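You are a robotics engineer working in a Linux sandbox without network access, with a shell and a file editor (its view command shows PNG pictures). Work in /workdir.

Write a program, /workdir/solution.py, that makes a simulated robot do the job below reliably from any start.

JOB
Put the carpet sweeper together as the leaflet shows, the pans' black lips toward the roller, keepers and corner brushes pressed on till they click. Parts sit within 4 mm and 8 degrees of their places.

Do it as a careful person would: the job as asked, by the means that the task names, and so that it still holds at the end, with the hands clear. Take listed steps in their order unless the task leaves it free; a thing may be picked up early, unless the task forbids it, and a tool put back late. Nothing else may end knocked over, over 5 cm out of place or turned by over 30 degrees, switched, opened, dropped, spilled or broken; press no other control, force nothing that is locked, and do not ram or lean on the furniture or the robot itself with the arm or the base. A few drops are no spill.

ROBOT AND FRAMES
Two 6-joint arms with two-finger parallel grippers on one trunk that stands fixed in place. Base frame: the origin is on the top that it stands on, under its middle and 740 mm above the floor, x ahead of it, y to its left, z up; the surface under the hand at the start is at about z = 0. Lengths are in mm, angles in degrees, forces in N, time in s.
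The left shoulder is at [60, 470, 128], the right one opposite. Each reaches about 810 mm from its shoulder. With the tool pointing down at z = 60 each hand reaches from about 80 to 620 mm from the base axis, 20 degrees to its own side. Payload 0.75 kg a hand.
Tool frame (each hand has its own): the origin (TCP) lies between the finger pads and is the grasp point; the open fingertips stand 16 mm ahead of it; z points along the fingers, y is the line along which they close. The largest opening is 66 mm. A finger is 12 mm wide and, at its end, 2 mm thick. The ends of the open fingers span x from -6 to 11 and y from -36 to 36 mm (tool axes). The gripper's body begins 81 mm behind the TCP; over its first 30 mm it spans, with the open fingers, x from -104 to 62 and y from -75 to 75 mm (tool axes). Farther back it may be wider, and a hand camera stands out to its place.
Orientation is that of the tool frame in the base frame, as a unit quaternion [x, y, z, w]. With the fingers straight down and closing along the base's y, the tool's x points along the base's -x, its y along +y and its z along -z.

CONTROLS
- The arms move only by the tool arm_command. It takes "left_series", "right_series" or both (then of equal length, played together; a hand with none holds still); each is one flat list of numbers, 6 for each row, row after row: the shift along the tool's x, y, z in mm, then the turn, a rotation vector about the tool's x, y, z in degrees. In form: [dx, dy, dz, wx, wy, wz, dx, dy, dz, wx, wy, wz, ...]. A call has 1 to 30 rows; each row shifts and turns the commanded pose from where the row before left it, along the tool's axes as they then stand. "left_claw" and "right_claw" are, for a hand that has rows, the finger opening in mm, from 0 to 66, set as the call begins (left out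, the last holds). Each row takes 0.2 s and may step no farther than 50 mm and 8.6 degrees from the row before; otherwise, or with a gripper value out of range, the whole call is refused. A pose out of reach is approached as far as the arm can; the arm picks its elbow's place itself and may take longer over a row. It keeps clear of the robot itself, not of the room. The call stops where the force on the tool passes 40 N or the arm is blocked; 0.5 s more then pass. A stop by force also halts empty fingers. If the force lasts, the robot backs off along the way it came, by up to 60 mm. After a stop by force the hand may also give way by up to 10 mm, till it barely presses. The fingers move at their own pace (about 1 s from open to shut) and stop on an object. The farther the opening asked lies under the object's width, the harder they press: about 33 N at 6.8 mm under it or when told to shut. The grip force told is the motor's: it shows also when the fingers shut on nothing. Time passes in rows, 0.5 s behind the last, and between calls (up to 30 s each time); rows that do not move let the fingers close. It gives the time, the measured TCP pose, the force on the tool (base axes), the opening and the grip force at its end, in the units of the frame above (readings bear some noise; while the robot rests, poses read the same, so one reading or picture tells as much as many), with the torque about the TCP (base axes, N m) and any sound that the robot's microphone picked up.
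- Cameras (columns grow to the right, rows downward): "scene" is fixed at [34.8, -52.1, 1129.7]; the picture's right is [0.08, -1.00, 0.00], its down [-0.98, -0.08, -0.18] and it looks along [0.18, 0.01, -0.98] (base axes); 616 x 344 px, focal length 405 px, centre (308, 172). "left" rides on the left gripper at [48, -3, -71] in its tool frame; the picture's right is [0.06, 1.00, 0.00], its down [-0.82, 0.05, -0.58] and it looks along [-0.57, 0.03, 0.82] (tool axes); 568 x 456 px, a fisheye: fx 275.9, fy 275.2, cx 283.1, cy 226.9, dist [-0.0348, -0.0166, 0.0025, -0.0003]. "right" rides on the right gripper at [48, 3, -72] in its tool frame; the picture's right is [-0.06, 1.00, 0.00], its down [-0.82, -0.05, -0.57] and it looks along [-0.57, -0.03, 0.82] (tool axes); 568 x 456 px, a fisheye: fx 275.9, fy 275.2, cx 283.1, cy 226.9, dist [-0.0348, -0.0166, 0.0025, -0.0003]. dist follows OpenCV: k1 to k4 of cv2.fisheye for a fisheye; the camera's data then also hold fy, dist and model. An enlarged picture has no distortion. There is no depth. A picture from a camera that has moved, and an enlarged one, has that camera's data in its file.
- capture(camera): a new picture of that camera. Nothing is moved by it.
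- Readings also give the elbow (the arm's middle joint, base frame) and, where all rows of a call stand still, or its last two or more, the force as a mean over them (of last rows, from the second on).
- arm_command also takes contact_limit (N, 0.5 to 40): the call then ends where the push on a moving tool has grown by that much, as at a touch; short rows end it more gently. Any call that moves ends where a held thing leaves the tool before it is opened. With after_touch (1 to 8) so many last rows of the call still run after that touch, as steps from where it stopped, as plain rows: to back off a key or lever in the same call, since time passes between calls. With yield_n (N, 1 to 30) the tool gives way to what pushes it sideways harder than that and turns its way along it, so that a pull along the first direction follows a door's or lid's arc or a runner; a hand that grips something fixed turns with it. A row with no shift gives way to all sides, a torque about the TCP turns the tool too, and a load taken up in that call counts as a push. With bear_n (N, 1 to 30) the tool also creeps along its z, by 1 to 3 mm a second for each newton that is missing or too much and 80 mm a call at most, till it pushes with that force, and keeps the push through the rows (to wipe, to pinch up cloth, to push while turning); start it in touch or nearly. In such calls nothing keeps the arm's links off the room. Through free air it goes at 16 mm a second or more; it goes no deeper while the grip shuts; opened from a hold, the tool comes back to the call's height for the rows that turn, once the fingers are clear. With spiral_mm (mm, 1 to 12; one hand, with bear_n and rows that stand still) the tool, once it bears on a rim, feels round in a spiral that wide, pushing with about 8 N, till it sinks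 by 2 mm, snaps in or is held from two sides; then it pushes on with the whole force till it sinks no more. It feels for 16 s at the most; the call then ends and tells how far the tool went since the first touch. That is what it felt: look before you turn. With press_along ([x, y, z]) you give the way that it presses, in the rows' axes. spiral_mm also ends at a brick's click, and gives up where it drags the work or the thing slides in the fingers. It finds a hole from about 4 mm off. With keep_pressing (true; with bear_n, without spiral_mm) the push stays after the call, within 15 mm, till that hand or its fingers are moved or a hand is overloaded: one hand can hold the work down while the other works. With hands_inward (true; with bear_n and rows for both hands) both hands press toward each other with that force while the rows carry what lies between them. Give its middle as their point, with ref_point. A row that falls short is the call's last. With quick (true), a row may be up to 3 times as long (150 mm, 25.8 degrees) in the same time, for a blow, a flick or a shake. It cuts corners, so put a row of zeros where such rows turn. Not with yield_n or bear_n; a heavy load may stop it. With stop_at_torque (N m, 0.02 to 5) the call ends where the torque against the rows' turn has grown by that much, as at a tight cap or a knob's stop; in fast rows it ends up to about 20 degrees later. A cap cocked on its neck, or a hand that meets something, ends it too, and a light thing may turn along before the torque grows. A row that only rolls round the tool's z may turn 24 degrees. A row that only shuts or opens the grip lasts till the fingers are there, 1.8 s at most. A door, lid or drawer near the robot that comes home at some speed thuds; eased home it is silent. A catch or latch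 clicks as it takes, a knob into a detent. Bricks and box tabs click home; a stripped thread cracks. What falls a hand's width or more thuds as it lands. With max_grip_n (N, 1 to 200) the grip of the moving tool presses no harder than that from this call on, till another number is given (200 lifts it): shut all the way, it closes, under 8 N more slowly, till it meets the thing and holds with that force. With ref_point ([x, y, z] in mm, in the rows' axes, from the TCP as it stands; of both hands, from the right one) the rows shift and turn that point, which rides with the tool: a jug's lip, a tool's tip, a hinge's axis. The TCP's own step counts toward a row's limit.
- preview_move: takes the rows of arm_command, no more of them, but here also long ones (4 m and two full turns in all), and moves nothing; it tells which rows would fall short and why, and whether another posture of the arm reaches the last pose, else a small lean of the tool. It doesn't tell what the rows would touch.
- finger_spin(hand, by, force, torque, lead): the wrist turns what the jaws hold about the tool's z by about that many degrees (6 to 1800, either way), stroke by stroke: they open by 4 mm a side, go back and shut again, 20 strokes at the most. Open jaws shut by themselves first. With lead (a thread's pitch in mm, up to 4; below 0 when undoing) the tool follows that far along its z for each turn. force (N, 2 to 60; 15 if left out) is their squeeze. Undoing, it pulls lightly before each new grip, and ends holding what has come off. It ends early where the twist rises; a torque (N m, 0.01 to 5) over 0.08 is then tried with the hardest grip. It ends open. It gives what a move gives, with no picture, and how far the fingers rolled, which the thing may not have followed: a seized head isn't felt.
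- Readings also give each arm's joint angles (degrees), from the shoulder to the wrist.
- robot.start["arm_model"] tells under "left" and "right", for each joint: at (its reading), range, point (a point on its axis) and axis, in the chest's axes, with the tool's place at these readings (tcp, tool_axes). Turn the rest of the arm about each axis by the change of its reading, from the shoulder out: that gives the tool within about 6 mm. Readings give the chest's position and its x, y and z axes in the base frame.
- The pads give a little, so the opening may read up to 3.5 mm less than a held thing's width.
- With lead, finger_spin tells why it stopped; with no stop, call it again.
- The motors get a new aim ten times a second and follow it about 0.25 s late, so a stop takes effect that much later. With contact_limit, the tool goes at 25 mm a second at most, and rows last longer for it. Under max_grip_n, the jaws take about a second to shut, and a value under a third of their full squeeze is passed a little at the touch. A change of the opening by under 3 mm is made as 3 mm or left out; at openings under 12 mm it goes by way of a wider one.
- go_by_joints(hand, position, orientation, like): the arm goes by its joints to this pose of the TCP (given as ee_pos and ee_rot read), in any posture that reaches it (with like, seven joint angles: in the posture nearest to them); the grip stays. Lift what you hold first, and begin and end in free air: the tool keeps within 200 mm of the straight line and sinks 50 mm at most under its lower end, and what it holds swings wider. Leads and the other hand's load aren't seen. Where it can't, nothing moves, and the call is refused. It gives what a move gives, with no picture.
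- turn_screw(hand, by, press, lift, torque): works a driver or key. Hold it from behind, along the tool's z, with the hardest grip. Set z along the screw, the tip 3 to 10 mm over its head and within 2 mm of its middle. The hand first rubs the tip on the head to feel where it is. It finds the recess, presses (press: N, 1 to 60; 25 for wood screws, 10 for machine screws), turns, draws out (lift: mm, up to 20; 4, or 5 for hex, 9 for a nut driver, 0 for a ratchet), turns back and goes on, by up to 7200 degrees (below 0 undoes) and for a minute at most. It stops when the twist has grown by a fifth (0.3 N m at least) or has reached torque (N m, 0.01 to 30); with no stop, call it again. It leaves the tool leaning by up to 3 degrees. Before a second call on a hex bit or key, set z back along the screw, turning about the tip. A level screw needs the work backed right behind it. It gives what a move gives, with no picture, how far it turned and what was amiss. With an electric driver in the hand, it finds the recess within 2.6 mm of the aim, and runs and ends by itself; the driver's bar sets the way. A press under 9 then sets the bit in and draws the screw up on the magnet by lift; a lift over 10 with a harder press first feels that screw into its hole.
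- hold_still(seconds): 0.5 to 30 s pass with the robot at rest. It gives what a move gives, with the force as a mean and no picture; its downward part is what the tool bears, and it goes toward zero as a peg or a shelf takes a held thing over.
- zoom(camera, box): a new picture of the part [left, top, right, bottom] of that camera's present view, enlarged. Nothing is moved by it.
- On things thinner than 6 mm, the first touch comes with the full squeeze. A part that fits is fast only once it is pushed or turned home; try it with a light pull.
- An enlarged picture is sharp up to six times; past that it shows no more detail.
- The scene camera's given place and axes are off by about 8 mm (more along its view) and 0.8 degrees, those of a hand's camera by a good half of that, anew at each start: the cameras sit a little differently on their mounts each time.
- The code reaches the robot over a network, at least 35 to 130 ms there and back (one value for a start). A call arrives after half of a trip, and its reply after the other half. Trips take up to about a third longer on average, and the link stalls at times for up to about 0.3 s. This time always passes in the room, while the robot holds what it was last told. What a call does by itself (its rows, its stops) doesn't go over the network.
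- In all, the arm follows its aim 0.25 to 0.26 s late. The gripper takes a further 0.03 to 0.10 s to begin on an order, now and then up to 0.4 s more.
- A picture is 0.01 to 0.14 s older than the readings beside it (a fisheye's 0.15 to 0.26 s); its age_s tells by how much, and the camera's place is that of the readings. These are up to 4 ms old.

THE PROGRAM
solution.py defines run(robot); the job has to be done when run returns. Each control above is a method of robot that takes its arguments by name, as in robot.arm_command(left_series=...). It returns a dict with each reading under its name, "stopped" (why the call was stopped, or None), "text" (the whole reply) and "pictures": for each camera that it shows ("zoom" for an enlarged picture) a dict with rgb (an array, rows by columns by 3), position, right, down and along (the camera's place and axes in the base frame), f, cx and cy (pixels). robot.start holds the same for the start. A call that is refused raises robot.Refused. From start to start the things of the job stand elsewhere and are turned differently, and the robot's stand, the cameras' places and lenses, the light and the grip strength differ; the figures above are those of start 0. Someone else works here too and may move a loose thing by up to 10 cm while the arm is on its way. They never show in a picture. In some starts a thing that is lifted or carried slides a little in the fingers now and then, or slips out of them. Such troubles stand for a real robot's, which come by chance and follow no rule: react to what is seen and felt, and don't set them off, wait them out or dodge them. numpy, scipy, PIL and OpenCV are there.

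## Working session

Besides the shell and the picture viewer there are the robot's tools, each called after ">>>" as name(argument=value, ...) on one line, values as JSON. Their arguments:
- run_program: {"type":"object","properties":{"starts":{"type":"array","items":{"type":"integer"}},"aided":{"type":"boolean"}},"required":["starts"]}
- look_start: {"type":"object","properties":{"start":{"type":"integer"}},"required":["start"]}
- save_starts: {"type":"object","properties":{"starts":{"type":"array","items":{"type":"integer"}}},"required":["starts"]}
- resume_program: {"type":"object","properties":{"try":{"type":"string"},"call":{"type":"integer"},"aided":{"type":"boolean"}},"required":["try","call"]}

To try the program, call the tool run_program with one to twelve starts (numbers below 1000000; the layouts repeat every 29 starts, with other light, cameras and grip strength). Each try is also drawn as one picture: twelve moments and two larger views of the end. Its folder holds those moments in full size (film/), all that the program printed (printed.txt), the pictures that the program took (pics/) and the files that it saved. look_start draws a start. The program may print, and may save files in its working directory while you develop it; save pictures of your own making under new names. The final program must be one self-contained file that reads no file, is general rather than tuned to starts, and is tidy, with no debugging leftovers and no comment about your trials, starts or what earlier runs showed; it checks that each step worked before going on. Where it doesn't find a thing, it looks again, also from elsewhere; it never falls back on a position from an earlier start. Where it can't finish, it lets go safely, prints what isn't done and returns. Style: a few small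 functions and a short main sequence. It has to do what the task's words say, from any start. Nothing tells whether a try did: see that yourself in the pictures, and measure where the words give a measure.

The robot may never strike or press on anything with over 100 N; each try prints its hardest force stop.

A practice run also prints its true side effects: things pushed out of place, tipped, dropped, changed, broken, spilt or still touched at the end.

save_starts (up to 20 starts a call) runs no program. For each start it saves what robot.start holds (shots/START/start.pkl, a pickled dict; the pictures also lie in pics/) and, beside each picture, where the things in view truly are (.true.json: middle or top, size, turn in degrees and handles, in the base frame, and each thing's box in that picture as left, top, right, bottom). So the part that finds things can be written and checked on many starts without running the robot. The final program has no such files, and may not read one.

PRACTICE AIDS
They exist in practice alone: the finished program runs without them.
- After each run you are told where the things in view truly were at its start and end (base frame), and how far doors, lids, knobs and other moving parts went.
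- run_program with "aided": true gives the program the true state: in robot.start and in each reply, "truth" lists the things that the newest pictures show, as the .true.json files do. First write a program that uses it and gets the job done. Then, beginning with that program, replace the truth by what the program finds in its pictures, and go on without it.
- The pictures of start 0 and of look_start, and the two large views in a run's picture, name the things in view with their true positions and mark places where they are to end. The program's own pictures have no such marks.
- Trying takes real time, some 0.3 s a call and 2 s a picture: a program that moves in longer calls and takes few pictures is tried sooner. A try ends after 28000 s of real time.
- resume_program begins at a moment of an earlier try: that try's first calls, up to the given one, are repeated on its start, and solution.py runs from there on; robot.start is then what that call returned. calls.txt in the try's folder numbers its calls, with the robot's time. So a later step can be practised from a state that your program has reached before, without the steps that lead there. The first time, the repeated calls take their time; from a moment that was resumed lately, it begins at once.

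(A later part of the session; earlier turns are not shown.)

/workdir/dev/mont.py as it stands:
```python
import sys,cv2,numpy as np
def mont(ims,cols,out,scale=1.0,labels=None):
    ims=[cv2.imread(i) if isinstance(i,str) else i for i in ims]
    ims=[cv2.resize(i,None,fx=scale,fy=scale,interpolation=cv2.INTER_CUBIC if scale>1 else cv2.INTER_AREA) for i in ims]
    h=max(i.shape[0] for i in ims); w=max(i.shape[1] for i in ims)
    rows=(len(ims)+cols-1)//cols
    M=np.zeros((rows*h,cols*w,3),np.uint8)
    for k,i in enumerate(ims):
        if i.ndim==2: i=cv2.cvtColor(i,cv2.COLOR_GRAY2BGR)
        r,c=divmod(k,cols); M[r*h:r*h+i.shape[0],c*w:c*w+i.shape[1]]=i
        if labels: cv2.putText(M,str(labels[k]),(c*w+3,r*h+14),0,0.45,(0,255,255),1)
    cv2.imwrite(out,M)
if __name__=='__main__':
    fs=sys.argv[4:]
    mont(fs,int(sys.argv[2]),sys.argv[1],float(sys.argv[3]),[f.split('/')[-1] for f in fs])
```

```bash
cd /workdir; cut -c1-420 runs/005_start0/printed.txt; ls runs/005_start0 runs/005_start0/pics;  python3 dev/mont.py out/a.png 3 1 runs/005_start0/pics/00[1-9]*.png
```

```text
/workdir/runs/005_start0 ['.link', 'solution.py', 'printed.txt', 'pics'] True 2 ['Refused', '__class__', '__delattr__', '__dict__', '__dir__', '__doc__', '__eq__', '__firstlineno__', '__format__', '__ge__', '__getattr__', '__getattribute__', '__getstate__', '__gt__', '__hash__', '__init__', '__init_subclass__', '__le__', '__lt__', '__module__', '__ne__', '__new__', '__reduce__', '__reduce_ex__', '__repr__', '__setatt
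go left [330, 100, 200] err [-0.6  2.3 -3.6] [ 1.1 -0.3 -0.2] F [-1.2, 3.7, -1.5] None 3.2 []
time: 3.2
left_ee_pos: [329.4, 102.3, 196.4]
left_ee_rot: [0.002, 1.0, 0.01, 0.003]
left_force: [-1.2, 3.7, -1.5]
left_torque: [-0.05, 0.02, -0.01]
left_opening: 65.9
left_grasp_force: 0.0
left_joint angles: [54.2, 19.8, 0.0, 69.0, -0.9, 91.8, 53.9]
left_elbow: [152.0, 342.0, 390.1]
right_ee_pos: [318.4, -431.2, 302.6]
right_ee_rot: [-0.001, 1.0, -0.003, -0.008]
right_force: [-0.3, -1.0, 0.3]
right_torque: [0.03, 0.03, -0.03]
right_opening: 65.9
right_grasp_force: 0.0
right_joint angles: [8.7, -16.3, 0.0, 92.9, -0.2, 104.4, 8.5]
right_elbow: [33.0, -474.0, 433.0]
left joints allow a turn about the tool's z of: [230.0, -120.0]
chest position: [0.0, -0.1, 127.9]
chest axes: [[1.0, 0.0, 0.0], [0.0, 1.0, 0.0], [0.0, 0.0, 1.0]]
dict_keys(['stopped', 'text', 'time', 'left_ee_pos', 'left_ee_rot', 'left_force', 'left_torque', 'left_opening', 'left_grasp_force', 'left_joint angles', 'left_elbow', 'right_ee_pos', 'right_ee_rot', 'right_force', 'right_torque', 'right_opening', 'right_grasp_force', 'right_joint angles', 'right_elbow', "left joints allow a turn about the tool's z of", 'chest position', 'chest axes', 'truth', 'pictures'])
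[329.4, 102.4, 196.8] [0.001, 1.0, 0.011, 0.003] 4.0
[329.4, 102.3, 196.9] [0.001, 1.0, 0.011, 0.003] 4.8
[329.5, 102.2, 196.9] [0.001, 1.0, 0.011, 0.003] 5.7
[1, 0, 0] [329.5, 102.2, 197.0] [0.001, 1.0, 0.011, 0.003] [-2.7, 2.4, -1.1] 6.5
[1, 0, 0] [329.6, 102.0, 197.0] [0.001, 1.0, 0.011, 0.003] [0.1, 0.1, 0.5] 7.3
[1, 0, 0] [329.8, 101.9, 196.9] [0.001, 1.0, 0.01, 0.003] [0.3, -0.1, 1.2] 8.1
[1, 0, 0] [329.1, 101.3, 197.1] [0.001, 1.0, 0.01, 0.003] [1.6, -1.4, 0.2] 8.9
[1, 0, 0] [328.5, 101.1, 195.9] [0.001, 1.0, 0.01, 0.003] [1.5, -1.6, 1.9] 9.7
[-1, 0, 0] [328.4, 101.2, 195.8] [0.001, 1.0, 0.01, 0.003] [2.5, -2.7, 0.5] 10.6
[-1, 0, 0] [328.3, 101.2, 195.7] [0.001, 1.0, 0.01, 0.003] [-0.5, 0.7, -0.8] 11.4
[-1, 0, 0] [328.3, 101.1, 195.8] [0.001, 1.0, 0.01, 0.003] [-1.1, 1.3, -0.9] 12.2
[-1, 0, 0] [328.3, 101.2, 195.8] [0.001, 1.0, 0.01, 0.003] [-2.5, 2.6, -1.7] 13.0
[-1, 0, 0] [328.4, 101.1, 196.2] [0.001, 1.0, 0.01, 0.003] [-2.5, 3.5, -1.1] 13.8
[0, 1, 0] [328.4, 101.1, 196.3] [0.001, 1.0, 0.01, 0.003] [-0.5, 1.7, -0.8] 14.7
[0, 1, 0] [329.0, 101.4, 196.3] [0.001, 1.0, 0.01, 0.003] [-1.0, 0.3, -1.3] 15.5
[0, 1, 0] [329.2, 101.7, 196.2] [0.001, 1.0, 0.01, 0.003] [1.8, -1.6, 0.8] 16.3
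[0, 1, 0] [329.6, 102.5, 195.1] [0.001, 1.0, 0.01, 0.003] [2.3, -1.9, 1.2] 17.1
[0, 1, 0] [329.5, 102.9, 193.6] [0.001, 1.0, 0.012, 0.001] [1.1, -3.2, 1.1] 17.9
[0, -1, 0] [329.5, 103.0, 193.6] [0.001, 1.0, 0.012, 0.001] [-0.2, -1.1, -0.5] 18.8
[0, -1, 0] [329.6, 103.0, 193.6] [0.001, 1.0, 0.012, 0.001] [-0.2, 0.5, -0.1] 19.6
[0, -1, 0] [329.5, 103.0, 193.7] [0.001, 1.0, 0.012, 0.001] [-1.8, 1.4, -1.8] 20.4
[0, -1, 0] [329.6, 102.7, 195.0] [0.001, 1.0, 0.011, 0.001] [-2.2, 2.8, -1.7] 21.2
[0, -1, 0] [329.9, 102.2, 196.3] [0.001, 1.0, 0.01, 0.003] [-2.2, 3.9, -0.6] 22.0
[0, 0, 1] [330.0, 102.1, 196.0] [0.001, 1.0, 0.01, 0.003] [-2.8, 3.0, -0.8] 22.8
[0, 0, 1] [330.4, 102.0, 196.1] [0.001, 1.0, 0.01, 0.004] [-1.7, 1.7, -0.9] 23.6
[0, 0, 1] [331.0, 101.1, 196.0] [0.001, 1.0, 0.008, 0.005] [0.0, 0.5, 0.3] 24.4
[0, 0, 1] [331.3, 100.7, 195.6] [0.001, 1.0, 0.007, 0.005] [0.3, -0.5, 1.6] 25.2
[0, 0, 1] [331.3, 100.6, 195.5] [0.001, 1.0, 0.007, 0.005] [-0.1, 0.5, 1.6] 26.1
[0, 0, -1] [331.0, 100.6, 195.3] [0.001, 1.0, 0.007, 0.005] [0.0, -0.2, 0.7] 26.9
[0, 0, -1] [330.7, 100.9, 195.2] [0.001, 1.0, 0.008, 0.005] [-2.0, 0.7, -1.8] 27.7
[0, 0, -1] [330.7, 101.2, 195.1] [0.001, 1.0, 0.009, 0.004] [-0.8, 1.5, -0.3] 28.5
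[0, 0, -1] [330.0, 102.0, 195.2] [0.001, 1.0, 0.01, 0.003] [-2.4, 3.2, -0.7] 29.3
[0, 0, -1] [329.9, 102.2, 195.7] [0.001, 1.0, 0.011, 0.002] [-2.1, 3.0, -1.3] 30.1
taken dict_keys(['stopped', 'text', 'taken', 'truth', 'pictures']) 1.2314062118530273
0.98 times; it has an f, cx and cy of its own {'position': array([281.2,  97.1, 267. ]), 'right': array([-0.0575,  0.9981,  0.0205]), 'down': array([0.8145, 0.035 , 0.5791]), 'along': array([ 0.5773,  0.0501, -0.815 ]), 'f': 270.0, 'cx': 281.4, 'cy': 288.6, 'age_s': 0.174, 'rgb': (568, 568, 3)}
1.09 times; it has an f, cx and cy of its own {'position': array([281.2,  97.1, 267. ]), 'right': array([-0.0575,  0.9981,  0.0205]), 'down': array([0.8145, 0.0351, 0.5791]), 'along': array([ 0.5773,  0.05  , -0.815 ]), 'f': 301.0, 'cx': 645.3, 'cy': 645.3, 'age_s': 0.17, 'rgb': (568, 568, 3)}
0.48 times; it has an f, cx and cy of its own {'position': array([281.2,  97. , 267. ]), 'right': array([-0.0575,  0.9981,  0.0204]), 'down': array([0.8145, 0.0351, 0.5791]), 'along': array([ 0.5773,  0.05  , -0.815 ]), 'f': 132.4, 'cx': 283.8, 'cy': 283.8, 'age_s': 0.18, 'rgb': (568, 568, 3)}
{'stopped': None, 'text': 'left hand would fall short: row 1 (row 1: the arm is stretched; short by 201.0 mm and 0.0 degrees; no clear posture reaches the last pose from here)', 'left hand would fall short': 'row 1 (row 1: the arm is stretched; short by 201.0 mm and 0.0 degrees; no clear posture reaches the last pose from here)', 'truth': [{'name': 'carpet sweeper housing', 'centre': [347.0, -9.0, 24.0], 'size': [260
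{'stopped': None, 'text': 'every row is in reach', 'every row is in reach': '', 'truth': [{'name': 'carpet sweeper housing', 'centre': [347.0, -9.0, 24.0], 'size': [260.0, 228.0, 47.0], 'yaw': -91.0, 'tilt': 0, 'foot_top_z': [0.0, 47.0]}, {'name': 'brush roller', 'centre': [467.0, 300.0, 29.0], 'size': [190.0, 43.0, 43.0], 'yaw': -90.0, 'tilt': 11, 'foot_top_z': [4.0, 54.0]}, {'name': 'sweeper comb', 'centre': [403.0
go left [290, 100, 110] err [ 2.7 -1.3 -4.4] [ 0.6 -0.1  0. ] F [1.6, -2.8, 0.0] None 32.2 []
go left [330, 20, 110] err [-0.8  1.5  5.9] [-0.8 -0.   0.6] F [-2.4, 4.9, -0.4] None 35.6 []
runs/005_start0:
calls.txt
film
film.png
log.pkl
pics
printed.txt
solution.py

runs/005_start0/pics:
000_left.json
000_left.png
000_right.json
000_right.png
000_scene.json
000_scene.png
040_left.json
040_left.png
041_zoom.json
041_zoom.png
042_zoom.json
042_zoom.png
043_zoom.json
043_zoom.png
047_left.json
047_left.png
050_left.json
050_left.png[ WARN:0@0.010] global loadsave.cpp:275 findDecoder imread_('runs/005_start0/pics/00[1-9]*.png'): can't open/read file: check file path/integrity
Traceback (most recent call last):
  File "/workdir/dev/mont.py", line 15, in <module>
    mont(fs,int(sys.argv[2]),sys.argv[1],float(sys.argv[3]),[f.split('/')[-1] for f in fs])
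    ~~~~^^^^^^^^^^^^^^^^^^^^^^^^^^^^^^^^^^^^^^^^^^^^^^^^^^^^^^^^^^^^^^^^^^^^^^^^^^^^^^^^^^^
  File "/workdir/dev/mont.py", line 4, in mont
    ims=[cv2.resize(i,None,fx=scale,fy=scale,interpolation=cv2.INTER_CUBIC if scale>1 else cv2.INTER_AREA) for i in ims]
         ~~~~~~~~~~^^^^^^^^^^^^^^^^^^^^^^^^^^^^^^^^^^^^^^^^^^^^^^^^^^^^^^^^^^^^^^^^^^^^^^^^^^^^^^^^^^^^^^^
cv2.error: OpenCV(4.12.0) /io/opencv/modules/imgproc/src/resize.cpp:4208: error: (-215:Assertion failed) !ssize.empty() in function 'resize'
```

View /workdir/out/a.png

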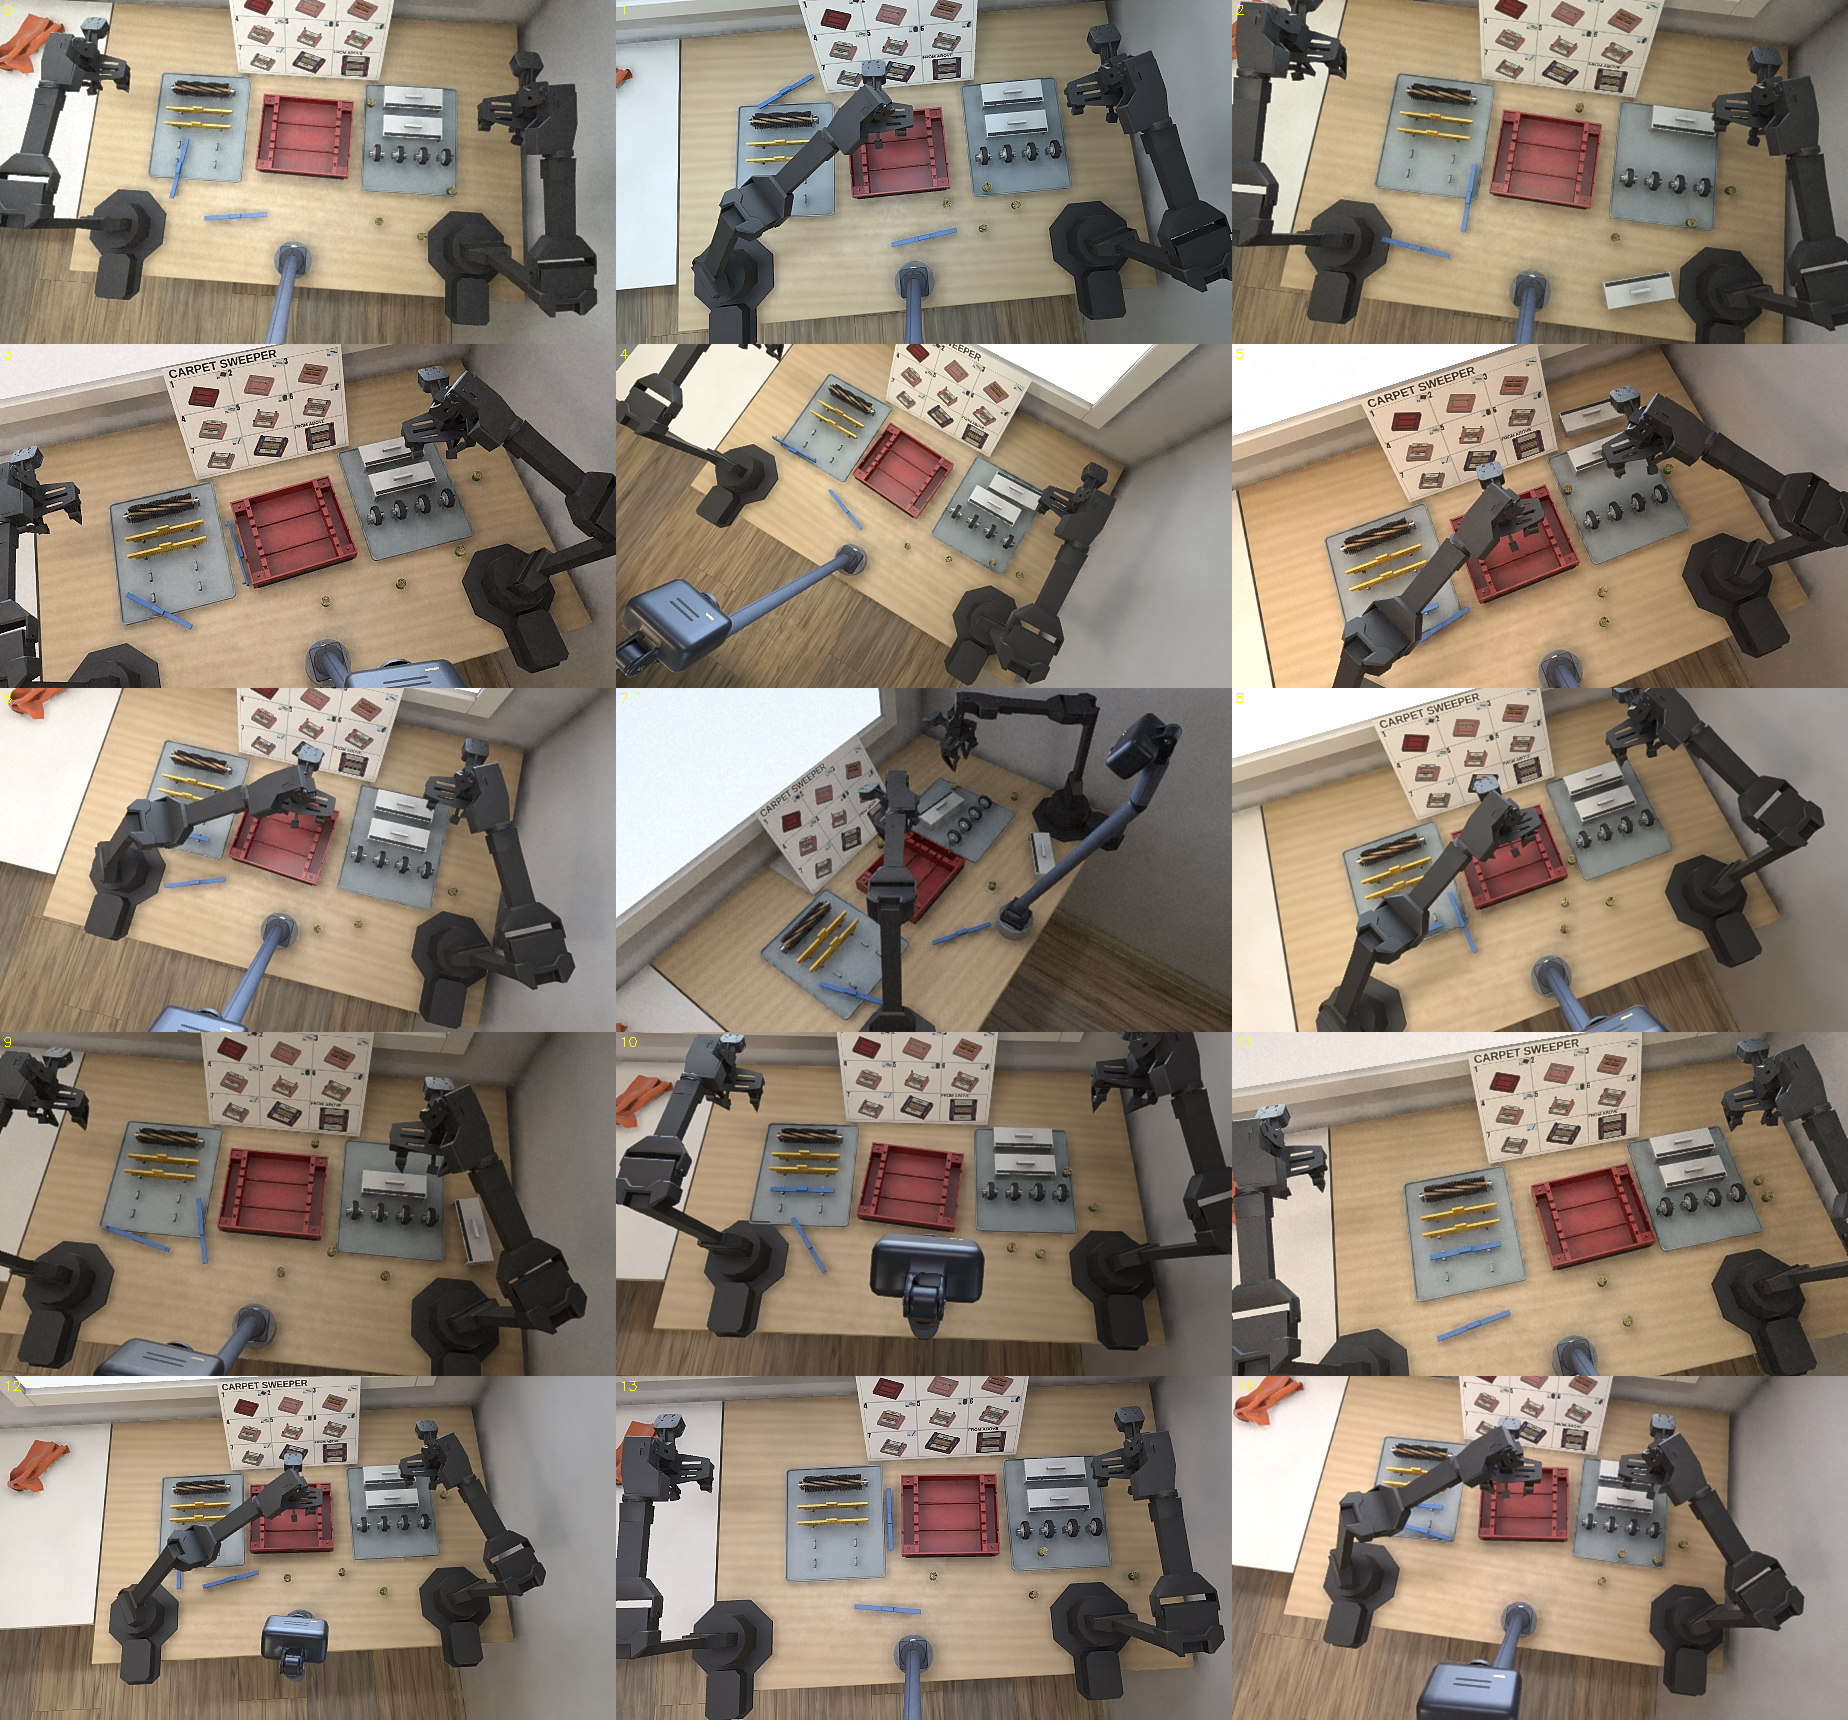

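```bash
cd /workdir; python3 dev/mont.py out/c.png 3 1 runs/005_start0/pics/0[4-5]*.png
```

```text
(no output)
```

View /workdir/out/c.png

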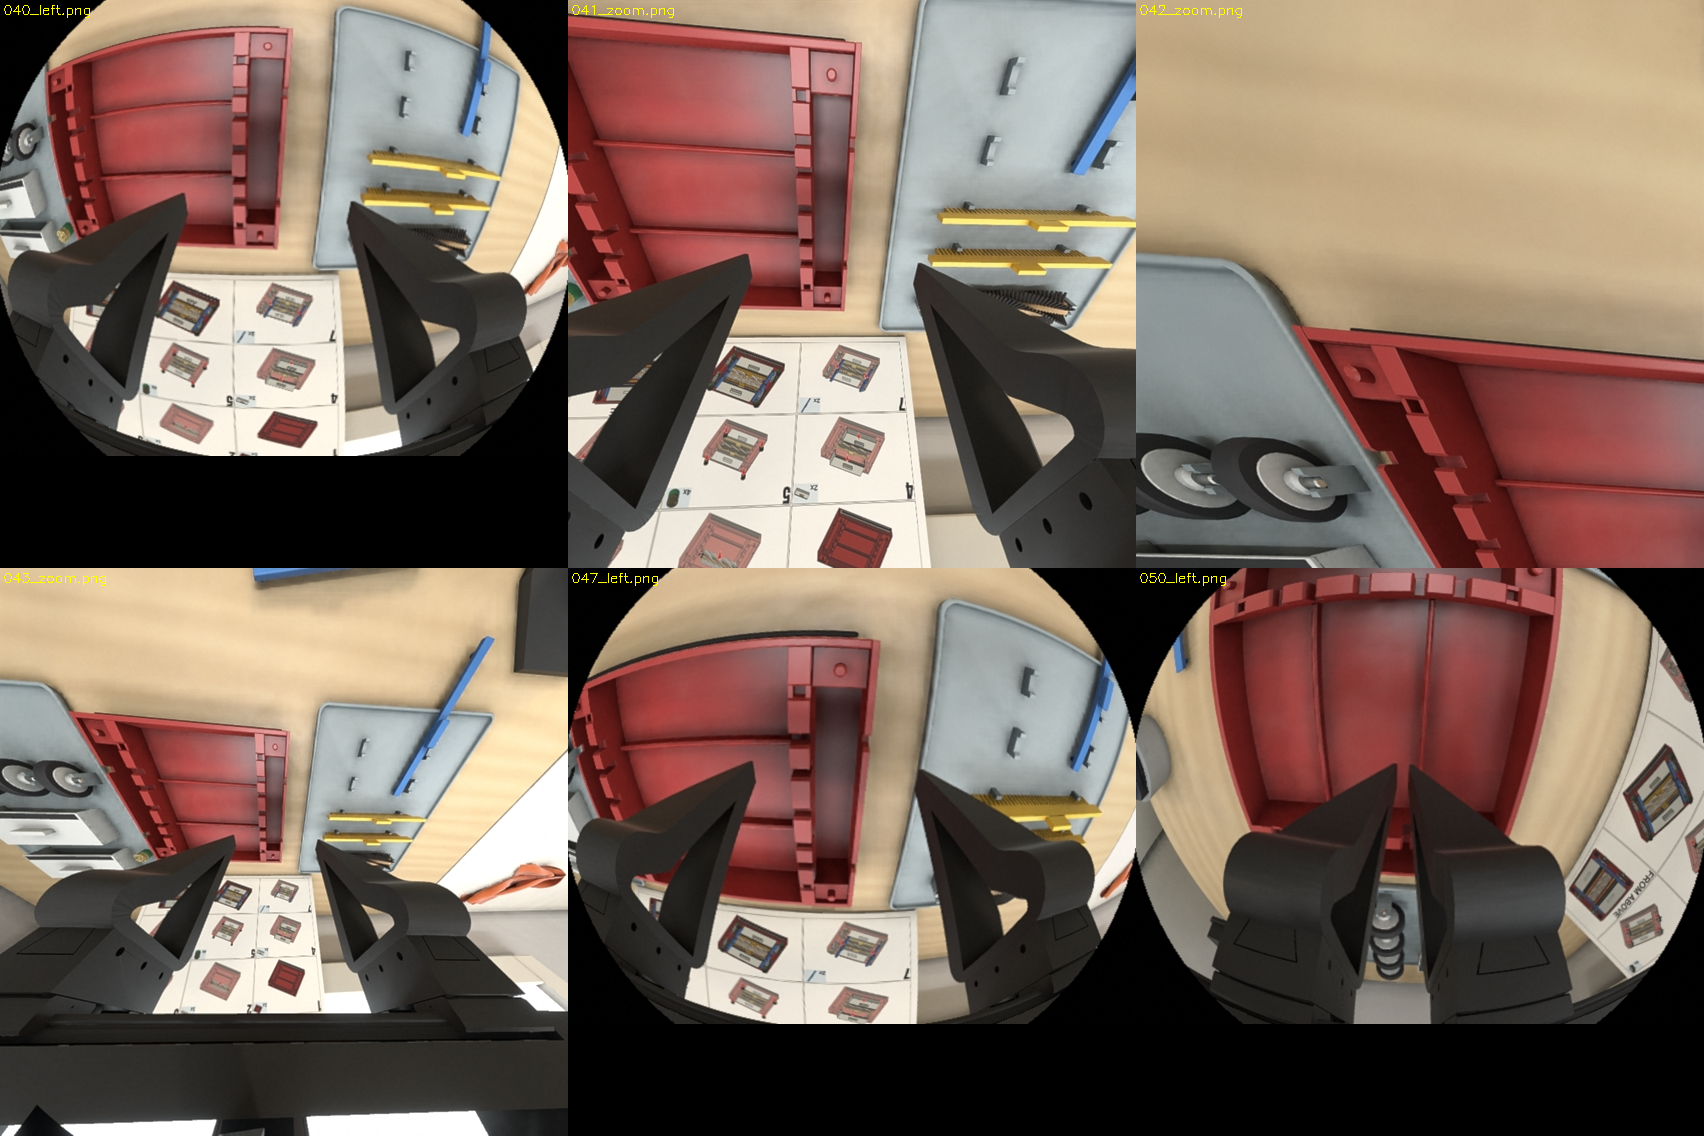

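```bash
cd /workdir; cat > dev/base0.py <<'E'
import numpy as np, pickle, time, os
from scipy.spatial.transform import Rotation as Rot
def down(yaw=0.,pitch=0.,roll=0.):
    return Rot.from_euler('z',yaw,degrees=True).as_matrix()@np.diag([-1.,1,-1])@Rot.from_euler('yx',[pitch,roll],degrees=True).as_matrix()
class B:
    def __init__(s,robot):
        s.r=robot; s.last=robot.start; s.log=[('start',{},robot.start,None)]
        s.cmd={h:s.pose(h) for h in ('left','right')}
    def pose(s,h):
        return np.array(s.last[h+'_ee_pos']),Rot.from_quat(s.last[h+'_ee_rot']).as_matrix()
    def rows(s,p0,R0,p1,R1,step=30,rstep=7):
        w=Rot.from_matrix(R0.T@R1).as_rotvec()
        n=int(max(1,np.ceil(np.linalg.norm(p1-p0)/step),np.ceil(np.degrees(np.linalg.norm(w))/rstep)))
        out=[];R=R0
        for i in range(n):
            out+=list(R.T@(p1-p0)/n)+list(np.degrees(w)/n)
            R=R@Rot.from_rotvec(w/n).as_matrix()
        return [float(v) for v in out]
    def call(s,name,**k):
        r=getattr(s.r,name)(**k)
        if 'left_ee_pos' in r: s.last=r
        s.log.append((name,k,r,dict(s.cmd),s.last)); return r
    def go(s,h,p,R,step=30,q=False,**k):
        p=np.array(p,float)
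        p0,R0=s.cmd[h]; s.cmd[h]=(p,R)
        rows=s.rows(p0,R0,p,R,step)
        while rows:
            r=s.call('arm_command',**{h+'_series':rows[:180]},**k); rows=rows[180:]
        p1,R1=s.pose(h)
        if not q or r['stopped']: print('go',h,p.round(0),'err',(p1-p).round(1),np.degrees(Rot.from_matrix(R1@R.T).as_rotvec()).round(1),'F',r[h+'_force'],r['stopped'],r['time'],r[h+'_opening'])
        if r['stopped']: s.cmd[h]=s.pose(h)
        return r
    def view(s,h,target,dist,yaw,pitch,row=120):
        R=down(yaw,pitch)
        a=np.radians(35)+(row-227)/276
        d=R@np.array([-np.sin(a),0,np.cos(a)])
        p=np.array(target)-dist*d-R@np.array([48,0,-71.])
        return s.go(h,p,R)
    def zoom(s,h,u,v,w):
        return s.call('zoom',camera=h,box=[u-w,v-w,u+w,v+w])
    def save(s):
        pickle.dump(s.log,open('log.pkl','wb'))
E
cat dev/base0.py > solution.py; cat >> solution.py <<'E'
def run(robot):
    b=B(robot)
    def H():
        r=b.call('capture',camera='scene')
        return np.array([t for t in r['truth'] if 'housing' in t['name']][0]['centre'])
    b.go('left',[330,250,200],down(0))
    b.go('left',[330,100,150],down(0))
    b.go('left',[330,100,120],down(0))
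    c=H(); print(c)
    c[2]=40
    def shot(h,t,dist,yaw,pitch,w=100):
        b.view(h,t,dist,yaw,pitch); b.call('capture',camera=h); b.zoom(h,284,120,w)
    shot('left',c+[0,90,0],190,0,0,120)
    shot('left',c+[-60,105,0],140,0,0,90)
    shot('left',c+[70,105,0],140,0,0,90)
    shot('left',c+[0,90,0],170,-90,-25,130)
    shot('left',c+[-70,100,0],150,-90,-25,80)
    shot('left',c+[0,-90,0],220,-90,-35,120)
    shot('left',c+[0,0,0],280,-60,-10,140)
    b.go('left',[330,250,200],down(0))
    shot('left',[467,300,30],180,0,0,150)
    shot('left',[380,300,30],180,0,-30,150)
    shot('left',[420,350,30],160,-90,-20,120)
    shot('left',[232,344,15],170,-60,0,150)
    shot('left',[107,170,12],190,-60,-35,150)
    shot('left',[107,170,12],190,-160,-30,150)
    b.go('left',[200,300,200],down(-90))
    shot('right',[309,-310,30],180,0,0,150)
    shot('right',[309,-406,30],140,0,0,70)
    shot('right',[309,-342,30],160,70,-35,90)
    shot('right',[388,-310,30],200,0,-35,150)
    shot('right',[430,-310,30],200,60,-25,150)
    shot('right',[119,-230,12],130,90,-10,60)
    shot('right',[119,-230,12],160,120,-40,40)
    b.save()
E
```

```text
(no output)
```

>>> run_program(starts=[0], aided=true)

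```text
start 0: the program crashed; ended at 13 s after 16 calls; force stops 0; side effects: none; picture: runs/006_start0/film.png
truly, at the start (base frame, mm): carpet sweeper housing middle [347.0, -9.0, 24.0], turned -91.0 degrees; brush roller middle [467.0, 300.0, 29.0], turned -90.0 degrees; sweeper comb middle [403.0, 300.0, 31.0], turned -90.0 degrees; dust pan middle [475.0, -310.0, 30.0], turned -90.0 degrees; sweeper wheel middle [309.0, -214.0, 31.0], turned -90.0 degrees; sweeper wheel middle [309.0, -278.0, 31.0], turned -90.0 degrees; sweeper comb middle [358.0, 300.0, 31.0], turned -90.0 degrees; dust pan middle [388.0, -310.0, 30.0], turned -90.0 degrees; sweeper wheel middle [309.0, -342.0, 31.0], turned -90.0 degrees; sweeper wheel middle [309.0, -406.0, 31.0], turned -90.0 degrees; axle keeper middle [107.0, 170.0, 12.0], turned 7.0 degrees; corner brush middle [119.0, -230.0, 12.0], turned -152.0 degrees; corner brush middle [218.0, -426.0, 16.0], turned -1.0 degrees; axle keeper middle [232.0, 344.0, 15.0], turned 82.0 degrees; corner brush middle [461.0, -194.0, 16.0], turned 106.0 degrees; corner brush middle [86.0, -348.0, 12.0], turned 110.0 degrees
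truly, at the end (base frame, mm): carpet sweeper housing middle [347.0, -9.0, 24.0], turned -91.0 degrees; brush roller middle [467.0, 300.0, 29.0], turned -90.0 degrees; sweeper comb middle [403.0, 300.0, 31.0], turned -90.0 degrees; dust pan middle [475.0, -310.0, 30.0], turned -90.0 degrees; sweeper wheel middle [309.0, -214.0, 31.0], turned -90.0 degrees; sweeper wheel middle [309.0, -278.0, 31.0], turned -90.0 degrees; sweeper comb middle [358.0, 300.0, 31.0], turned -90.0 degrees; dust pan middle [388.0, -310.0, 30.0], turned -90.0 degrees; sweeper wheel middle [309.0, -342.0, 31.0], turned -90.0 degrees; sweeper wheel middle [309.0, -406.0, 31.0], turned -90.0 degrees; axle keeper middle [107.0, 170.0, 12.0], turned 7.0 degrees; corner brush middle [119.0, -230.0, 12.0], turned -152.0 degrees; corner brush middle [218.0, -426.0, 16.0], turned -1.0 degrees; axle keeper middle [232.0, 344.0, 15.0], turned 82.0 degrees; corner brush middle [461.0, -194.0, 16.0], turned 106.0 degrees; corner brush middle [86.0, -348.0, 12.0], turned 110.0 degrees
go left [330. 250. 200.] err [-1.6  2.4 -2.5] [ 0.8  0.  -0.2] F [-1.0, 2.1, -1.4] None 2.2 65.9
go left [330. 100. 150.] err [-0.6  3.2 -3.1] [ 1.  -0.1 -0.2] F [-2.7, 2.8, -0.3] None 4.0 65.9
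go left [330. 100. 120.] err [1.6 0.8 1.3] [ 0.6 -0.5 -0.3] F [-0.4, 0.2, -0.5] None 4.8 65.9
[347.  -9.  24.]
go left [353.  81. 154.] err [-2.6  1.3 -4.3] [ 1.1 -0.1 -0.1] F [-2.7, 3.4, -1.4] None 6.0 65.9
go left [304.  96. 106.] err [ 2.8  1.9 -9.3] [ 1.7  0.2 -0.1] F [2.7, -3.9, -0.3] None 7.4 65.9
go left [434.  96. 106.] err [-0.5  2.7 -2.7] [1.1 0.  0.2] F [-3.2, 2.8, -0.7] None 9.2 65.9
go left [347. 112. 130.] err [ 0.4  0.  -9.2] [ 1.7 -0.  -0.1] F [3.2, -2.4, -0.2] None 12.9 65.9
Traceback (most recent call last):
  File "solution.py", line 58, in run
    shot('left',c+[0,90,0],170,-90,-25,130)
    ~~~~^^^^^^^^^^^^^^^^^^^^^^^^^^^^^^^^^^^
  File "solution.py", line 54, in shot
    b.view(h,t,dist,yaw,pitch); b.call('capture',camera=h); b.zoom(h,284,120,w)
                                                            ~~~~~~^^^^^^^^^^^^^
  File "solution.py", line 40, in zoom
    return s.call('zoom',camera=h,box=[u-w,v-w,u+w,v+w])
           ~~~~~~^^^^^^^^^^^^^^^^^^^^^^^^^^^^^^^^^^^^^^^
  File "solution.py", line 20, in call
    r=getattr(s.r,name)(**k)
Refused: -10 is not a number from 0 to 456
```

```bash
cd /workdir; sed -i 's/box=\[u-w,v-w,u+w,v+w\]/box=[max(0,u-w),max(0,v-w),min(568,u+w),min(456,v+w)]/' dev/base0.py solution.py
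```

```text
(no output)
```

>>> run_program(starts=[0], aided=true)

```text
start 0: the program ran to its end; ended at 58 s after 66 calls; force stops 0; side effects: none; picture: runs/007_start0/film.png
truly, at the start (base frame, mm): carpet sweeper housing middle [347.0, -9.0, 24.0], turned -91.0 degrees; brush roller middle [467.0, 300.0, 29.0], turned -90.0 degrees; sweeper comb middle [403.0, 300.0, 31.0], turned -90.0 degrees; dust pan middle [475.0, -310.0, 30.0], turned -90.0 degrees; sweeper wheel middle [309.0, -214.0, 31.0], turned -90.0 degrees; sweeper wheel middle [309.0, -278.0, 31.0], turned -90.0 degrees; sweeper comb middle [358.0, 300.0, 31.0], turned -90.0 degrees; dust pan middle [388.0, -310.0, 30.0], turned -90.0 degrees; sweeper wheel middle [309.0, -342.0, 31.0], turned -90.0 degrees; sweeper wheel middle [309.0, -406.0, 31.0], turned -90.0 degrees; axle keeper middle [107.0, 170.0, 12.0], turned 7.0 degrees; corner brush middle [119.0, -230.0, 12.0], turned -152.0 degrees; corner brush middle [218.0, -426.0, 16.0], turned -1.0 degrees; axle keeper middle [232.0, 344.0, 15.0], turned 82.0 degrees; corner brush middle [461.0, -194.0, 16.0], turned 106.0 degrees; corner brush middle [86.0, -348.0, 12.0], turned 110.0 degrees
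truly, at the end (base frame, mm): carpet sweeper housing middle [347.0, -9.0, 24.0], turned -91.0 degrees; brush roller middle [467.0, 300.0, 29.0], turned -90.0 degrees; sweeper comb middle [403.0, 300.0, 31.0], turned -90.0 degrees; dust pan middle [475.0, -310.0, 30.0], turned -90.0 degrees; sweeper wheel middle [309.0, -214.0, 31.0], turned -90.0 degrees; sweeper wheel middle [309.0, -278.0, 31.0], turned -90.0 degrees; sweeper comb middle [358.0, 300.0, 31.0], turned -90.0 degrees; dust pan middle [388.0, -310.0, 30.0], turned -90.0 degrees; sweeper wheel middle [309.0, -342.0, 31.0], turned -90.0 degrees; sweeper wheel middle [309.0, -406.0, 31.0], turned -90.0 degrees; axle keeper middle [107.0, 170.0, 12.0], turned 7.0 degrees; corner brush middle [119.0, -230.0, 12.0], turned -152.0 degrees; corner brush middle [218.0, -426.0, 16.0], turned -1.0 degrees; axle keeper middle [232.0, 344.0, 15.0], turned 82.0 degrees; corner brush middle [461.0, -194.0, 16.0], turned 106.0 degrees; corner brush middle [86.0, -348.0, 12.0], turned 110.0 degrees
go left [330. 250. 200.] err [-1.6  2.4 -2.5] [ 0.8  0.  -0.2] F [-1.0, 2.1, -1.4] None 2.2 65.9
go left [330. 100. 150.] err [-0.6  3.2 -3.1] [ 1.  -0.1 -0.2] F [-2.7, 2.8, -0.3] None 4.0 65.9
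go left [330. 100. 120.] err [1.6 0.8 1.3] [ 0.6 -0.5 -0.3] F [-0.4, 0.2, -0.5] None 4.8 65.9
[347.  -9.  24.]
go left [353.  81. 154.] err [-2.6  1.3 -4.3] [ 1.1 -0.1 -0.1] F [-2.7, 3.4, -1.4] None 6.0 65.9
go left [304.  96. 106.] err [ 2.7  1.8 -9.3] [ 1.7  0.2 -0.1] F [2.7, -4.0, -0.3] None 7.4 65.9
go left [434.  96. 106.] err [-0.9  2.7 -2.7] [1.1 0.1 0.2] F [-3.3, 2.8, -0.7] None 9.2 65.9
go left [347. 112. 130.] err [ 0.6 -0.2 -9.3] [ 1.5  0.1 -0.1] F [3.2, -2.4, -0.3] None 12.9 65.9
go left [277. 109. 114.] err [ 2.1  1.4 -8.3] [ 1.3 -0.1 -0.3] F [2.5, -2.2, -1.5] None 14.4 65.9
go left [347. -16. 157.] err [ 1.6  5.1 -7.7] [ 1.5 -0.7 -0. ] F [-2.2, 3.1, -1.5] None 16.2 65.9
go left [323.  33. 237.] err [ 0.6  2.2 -6.5] [ 0.8 -0.4 -0.1] F [-2.0, 4.6, -2.1] None 18.3 65.9
go left [330. 250. 200.] err [ 2.9 -2.2 -4.5] [ 1.   0.  -0.6] F [2.9, -1.7, 0.6] None 20.9 65.9
go left [475. 300. 135.] err [-1.6  0.4  0.2] [0.7 0.1 0. ] F [-2.4, 1.7, -1.1] None 22.8 65.9
go left [335. 300. 125.] err [ 3.6  1.1 -1.9] [ 0.4  0.1 -0. ] F [1.5, -1.6, -0.4] None 24.6 65.9
go left [420. 367. 114.] err [-2.3 -1.3 -0.2] [0.2 0.1 0.1] F [-3.3, -0.3, -0.3] None 28.0 65.9
go left [237. 335. 110.] err [ 3.6  0.5 -0.7] [ 0.3 -0.6 -0.1] F [1.9, -1.9, 0.1] None 30.3 65.9
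go left [ 77. 223. 109.] err [ 3.1  1.9 -2.1] [ 0.6 -0.7  0.2] F [0.0, 0.6, 1.3] None 32.6 65.9
go left [156. 188. 114.] err [-0.4  3.  -4.2] [ 0.8 -0.7  0.5] F [-1.0, 1.1, -0.7] None 36.4 65.9
go left [200. 300. 200.] err [-0.9  1.7 -5.9] [ 1.   0.  -0.5] F [-0.1, 0.1, -1.6] None 39.5 65.9
go right [ 317. -310.  135.] err [ 2.4 -0.7  3.8] [ 0.1 -0.6  0.1] F [0.5, 0.1, 1.3] None 41.5 65.9
go right [ 326. -406.   96.] err [ 2.1  1.9 -1.1] [-0.3  0.1  0. ] F [3.6, 0.7, 0.0] None 43.1 65.9
go right [ 296. -378.  107.] err [2.9 0.6 3. ] [-0.2 -0.7 -0. ] F [0.5, 1.1, 0.9] None 46.6 65.9
go right [ 320. -310.  134.] err [-1.3 -4.  -3.2] [-0.2 -0.1 -0.1] F [-1.4, -2.7, -0.5] None 49.5 65.9
go right [ 405. -352.  144.] err [-4.1  0.3 -2.2] [-0.3  0.3 -0.2] F [-2.8, 0.2, -1.1] None 52.1 65.9
go right [ 119. -221.   70.] err [ 2.4 -5.7 -3.5] [-0.9 -0.5 -0. ] F [-0.2, -3.0, -0.9] None 55.1 65.9
go right [ 142. -269.   85.] err [4.  0.7 0.8] [-0.4 -1.1 -0.1] F [0.1, 1.6, 1.5] None 57.4 65.9
```

```bash
cd /workdir; Z=(runs/007_start0/pics/*zoom.png); python3 dev/mont.py out/a.png 3 1 ${Z[@]:1:6};  python3 dev/mont.py out/b.png 3 1 ${Z[@]:7:6}; python3 dev/mont.py out/c.png 3 1 ${Z[@]:13:6}
```

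```text
(no output)
```

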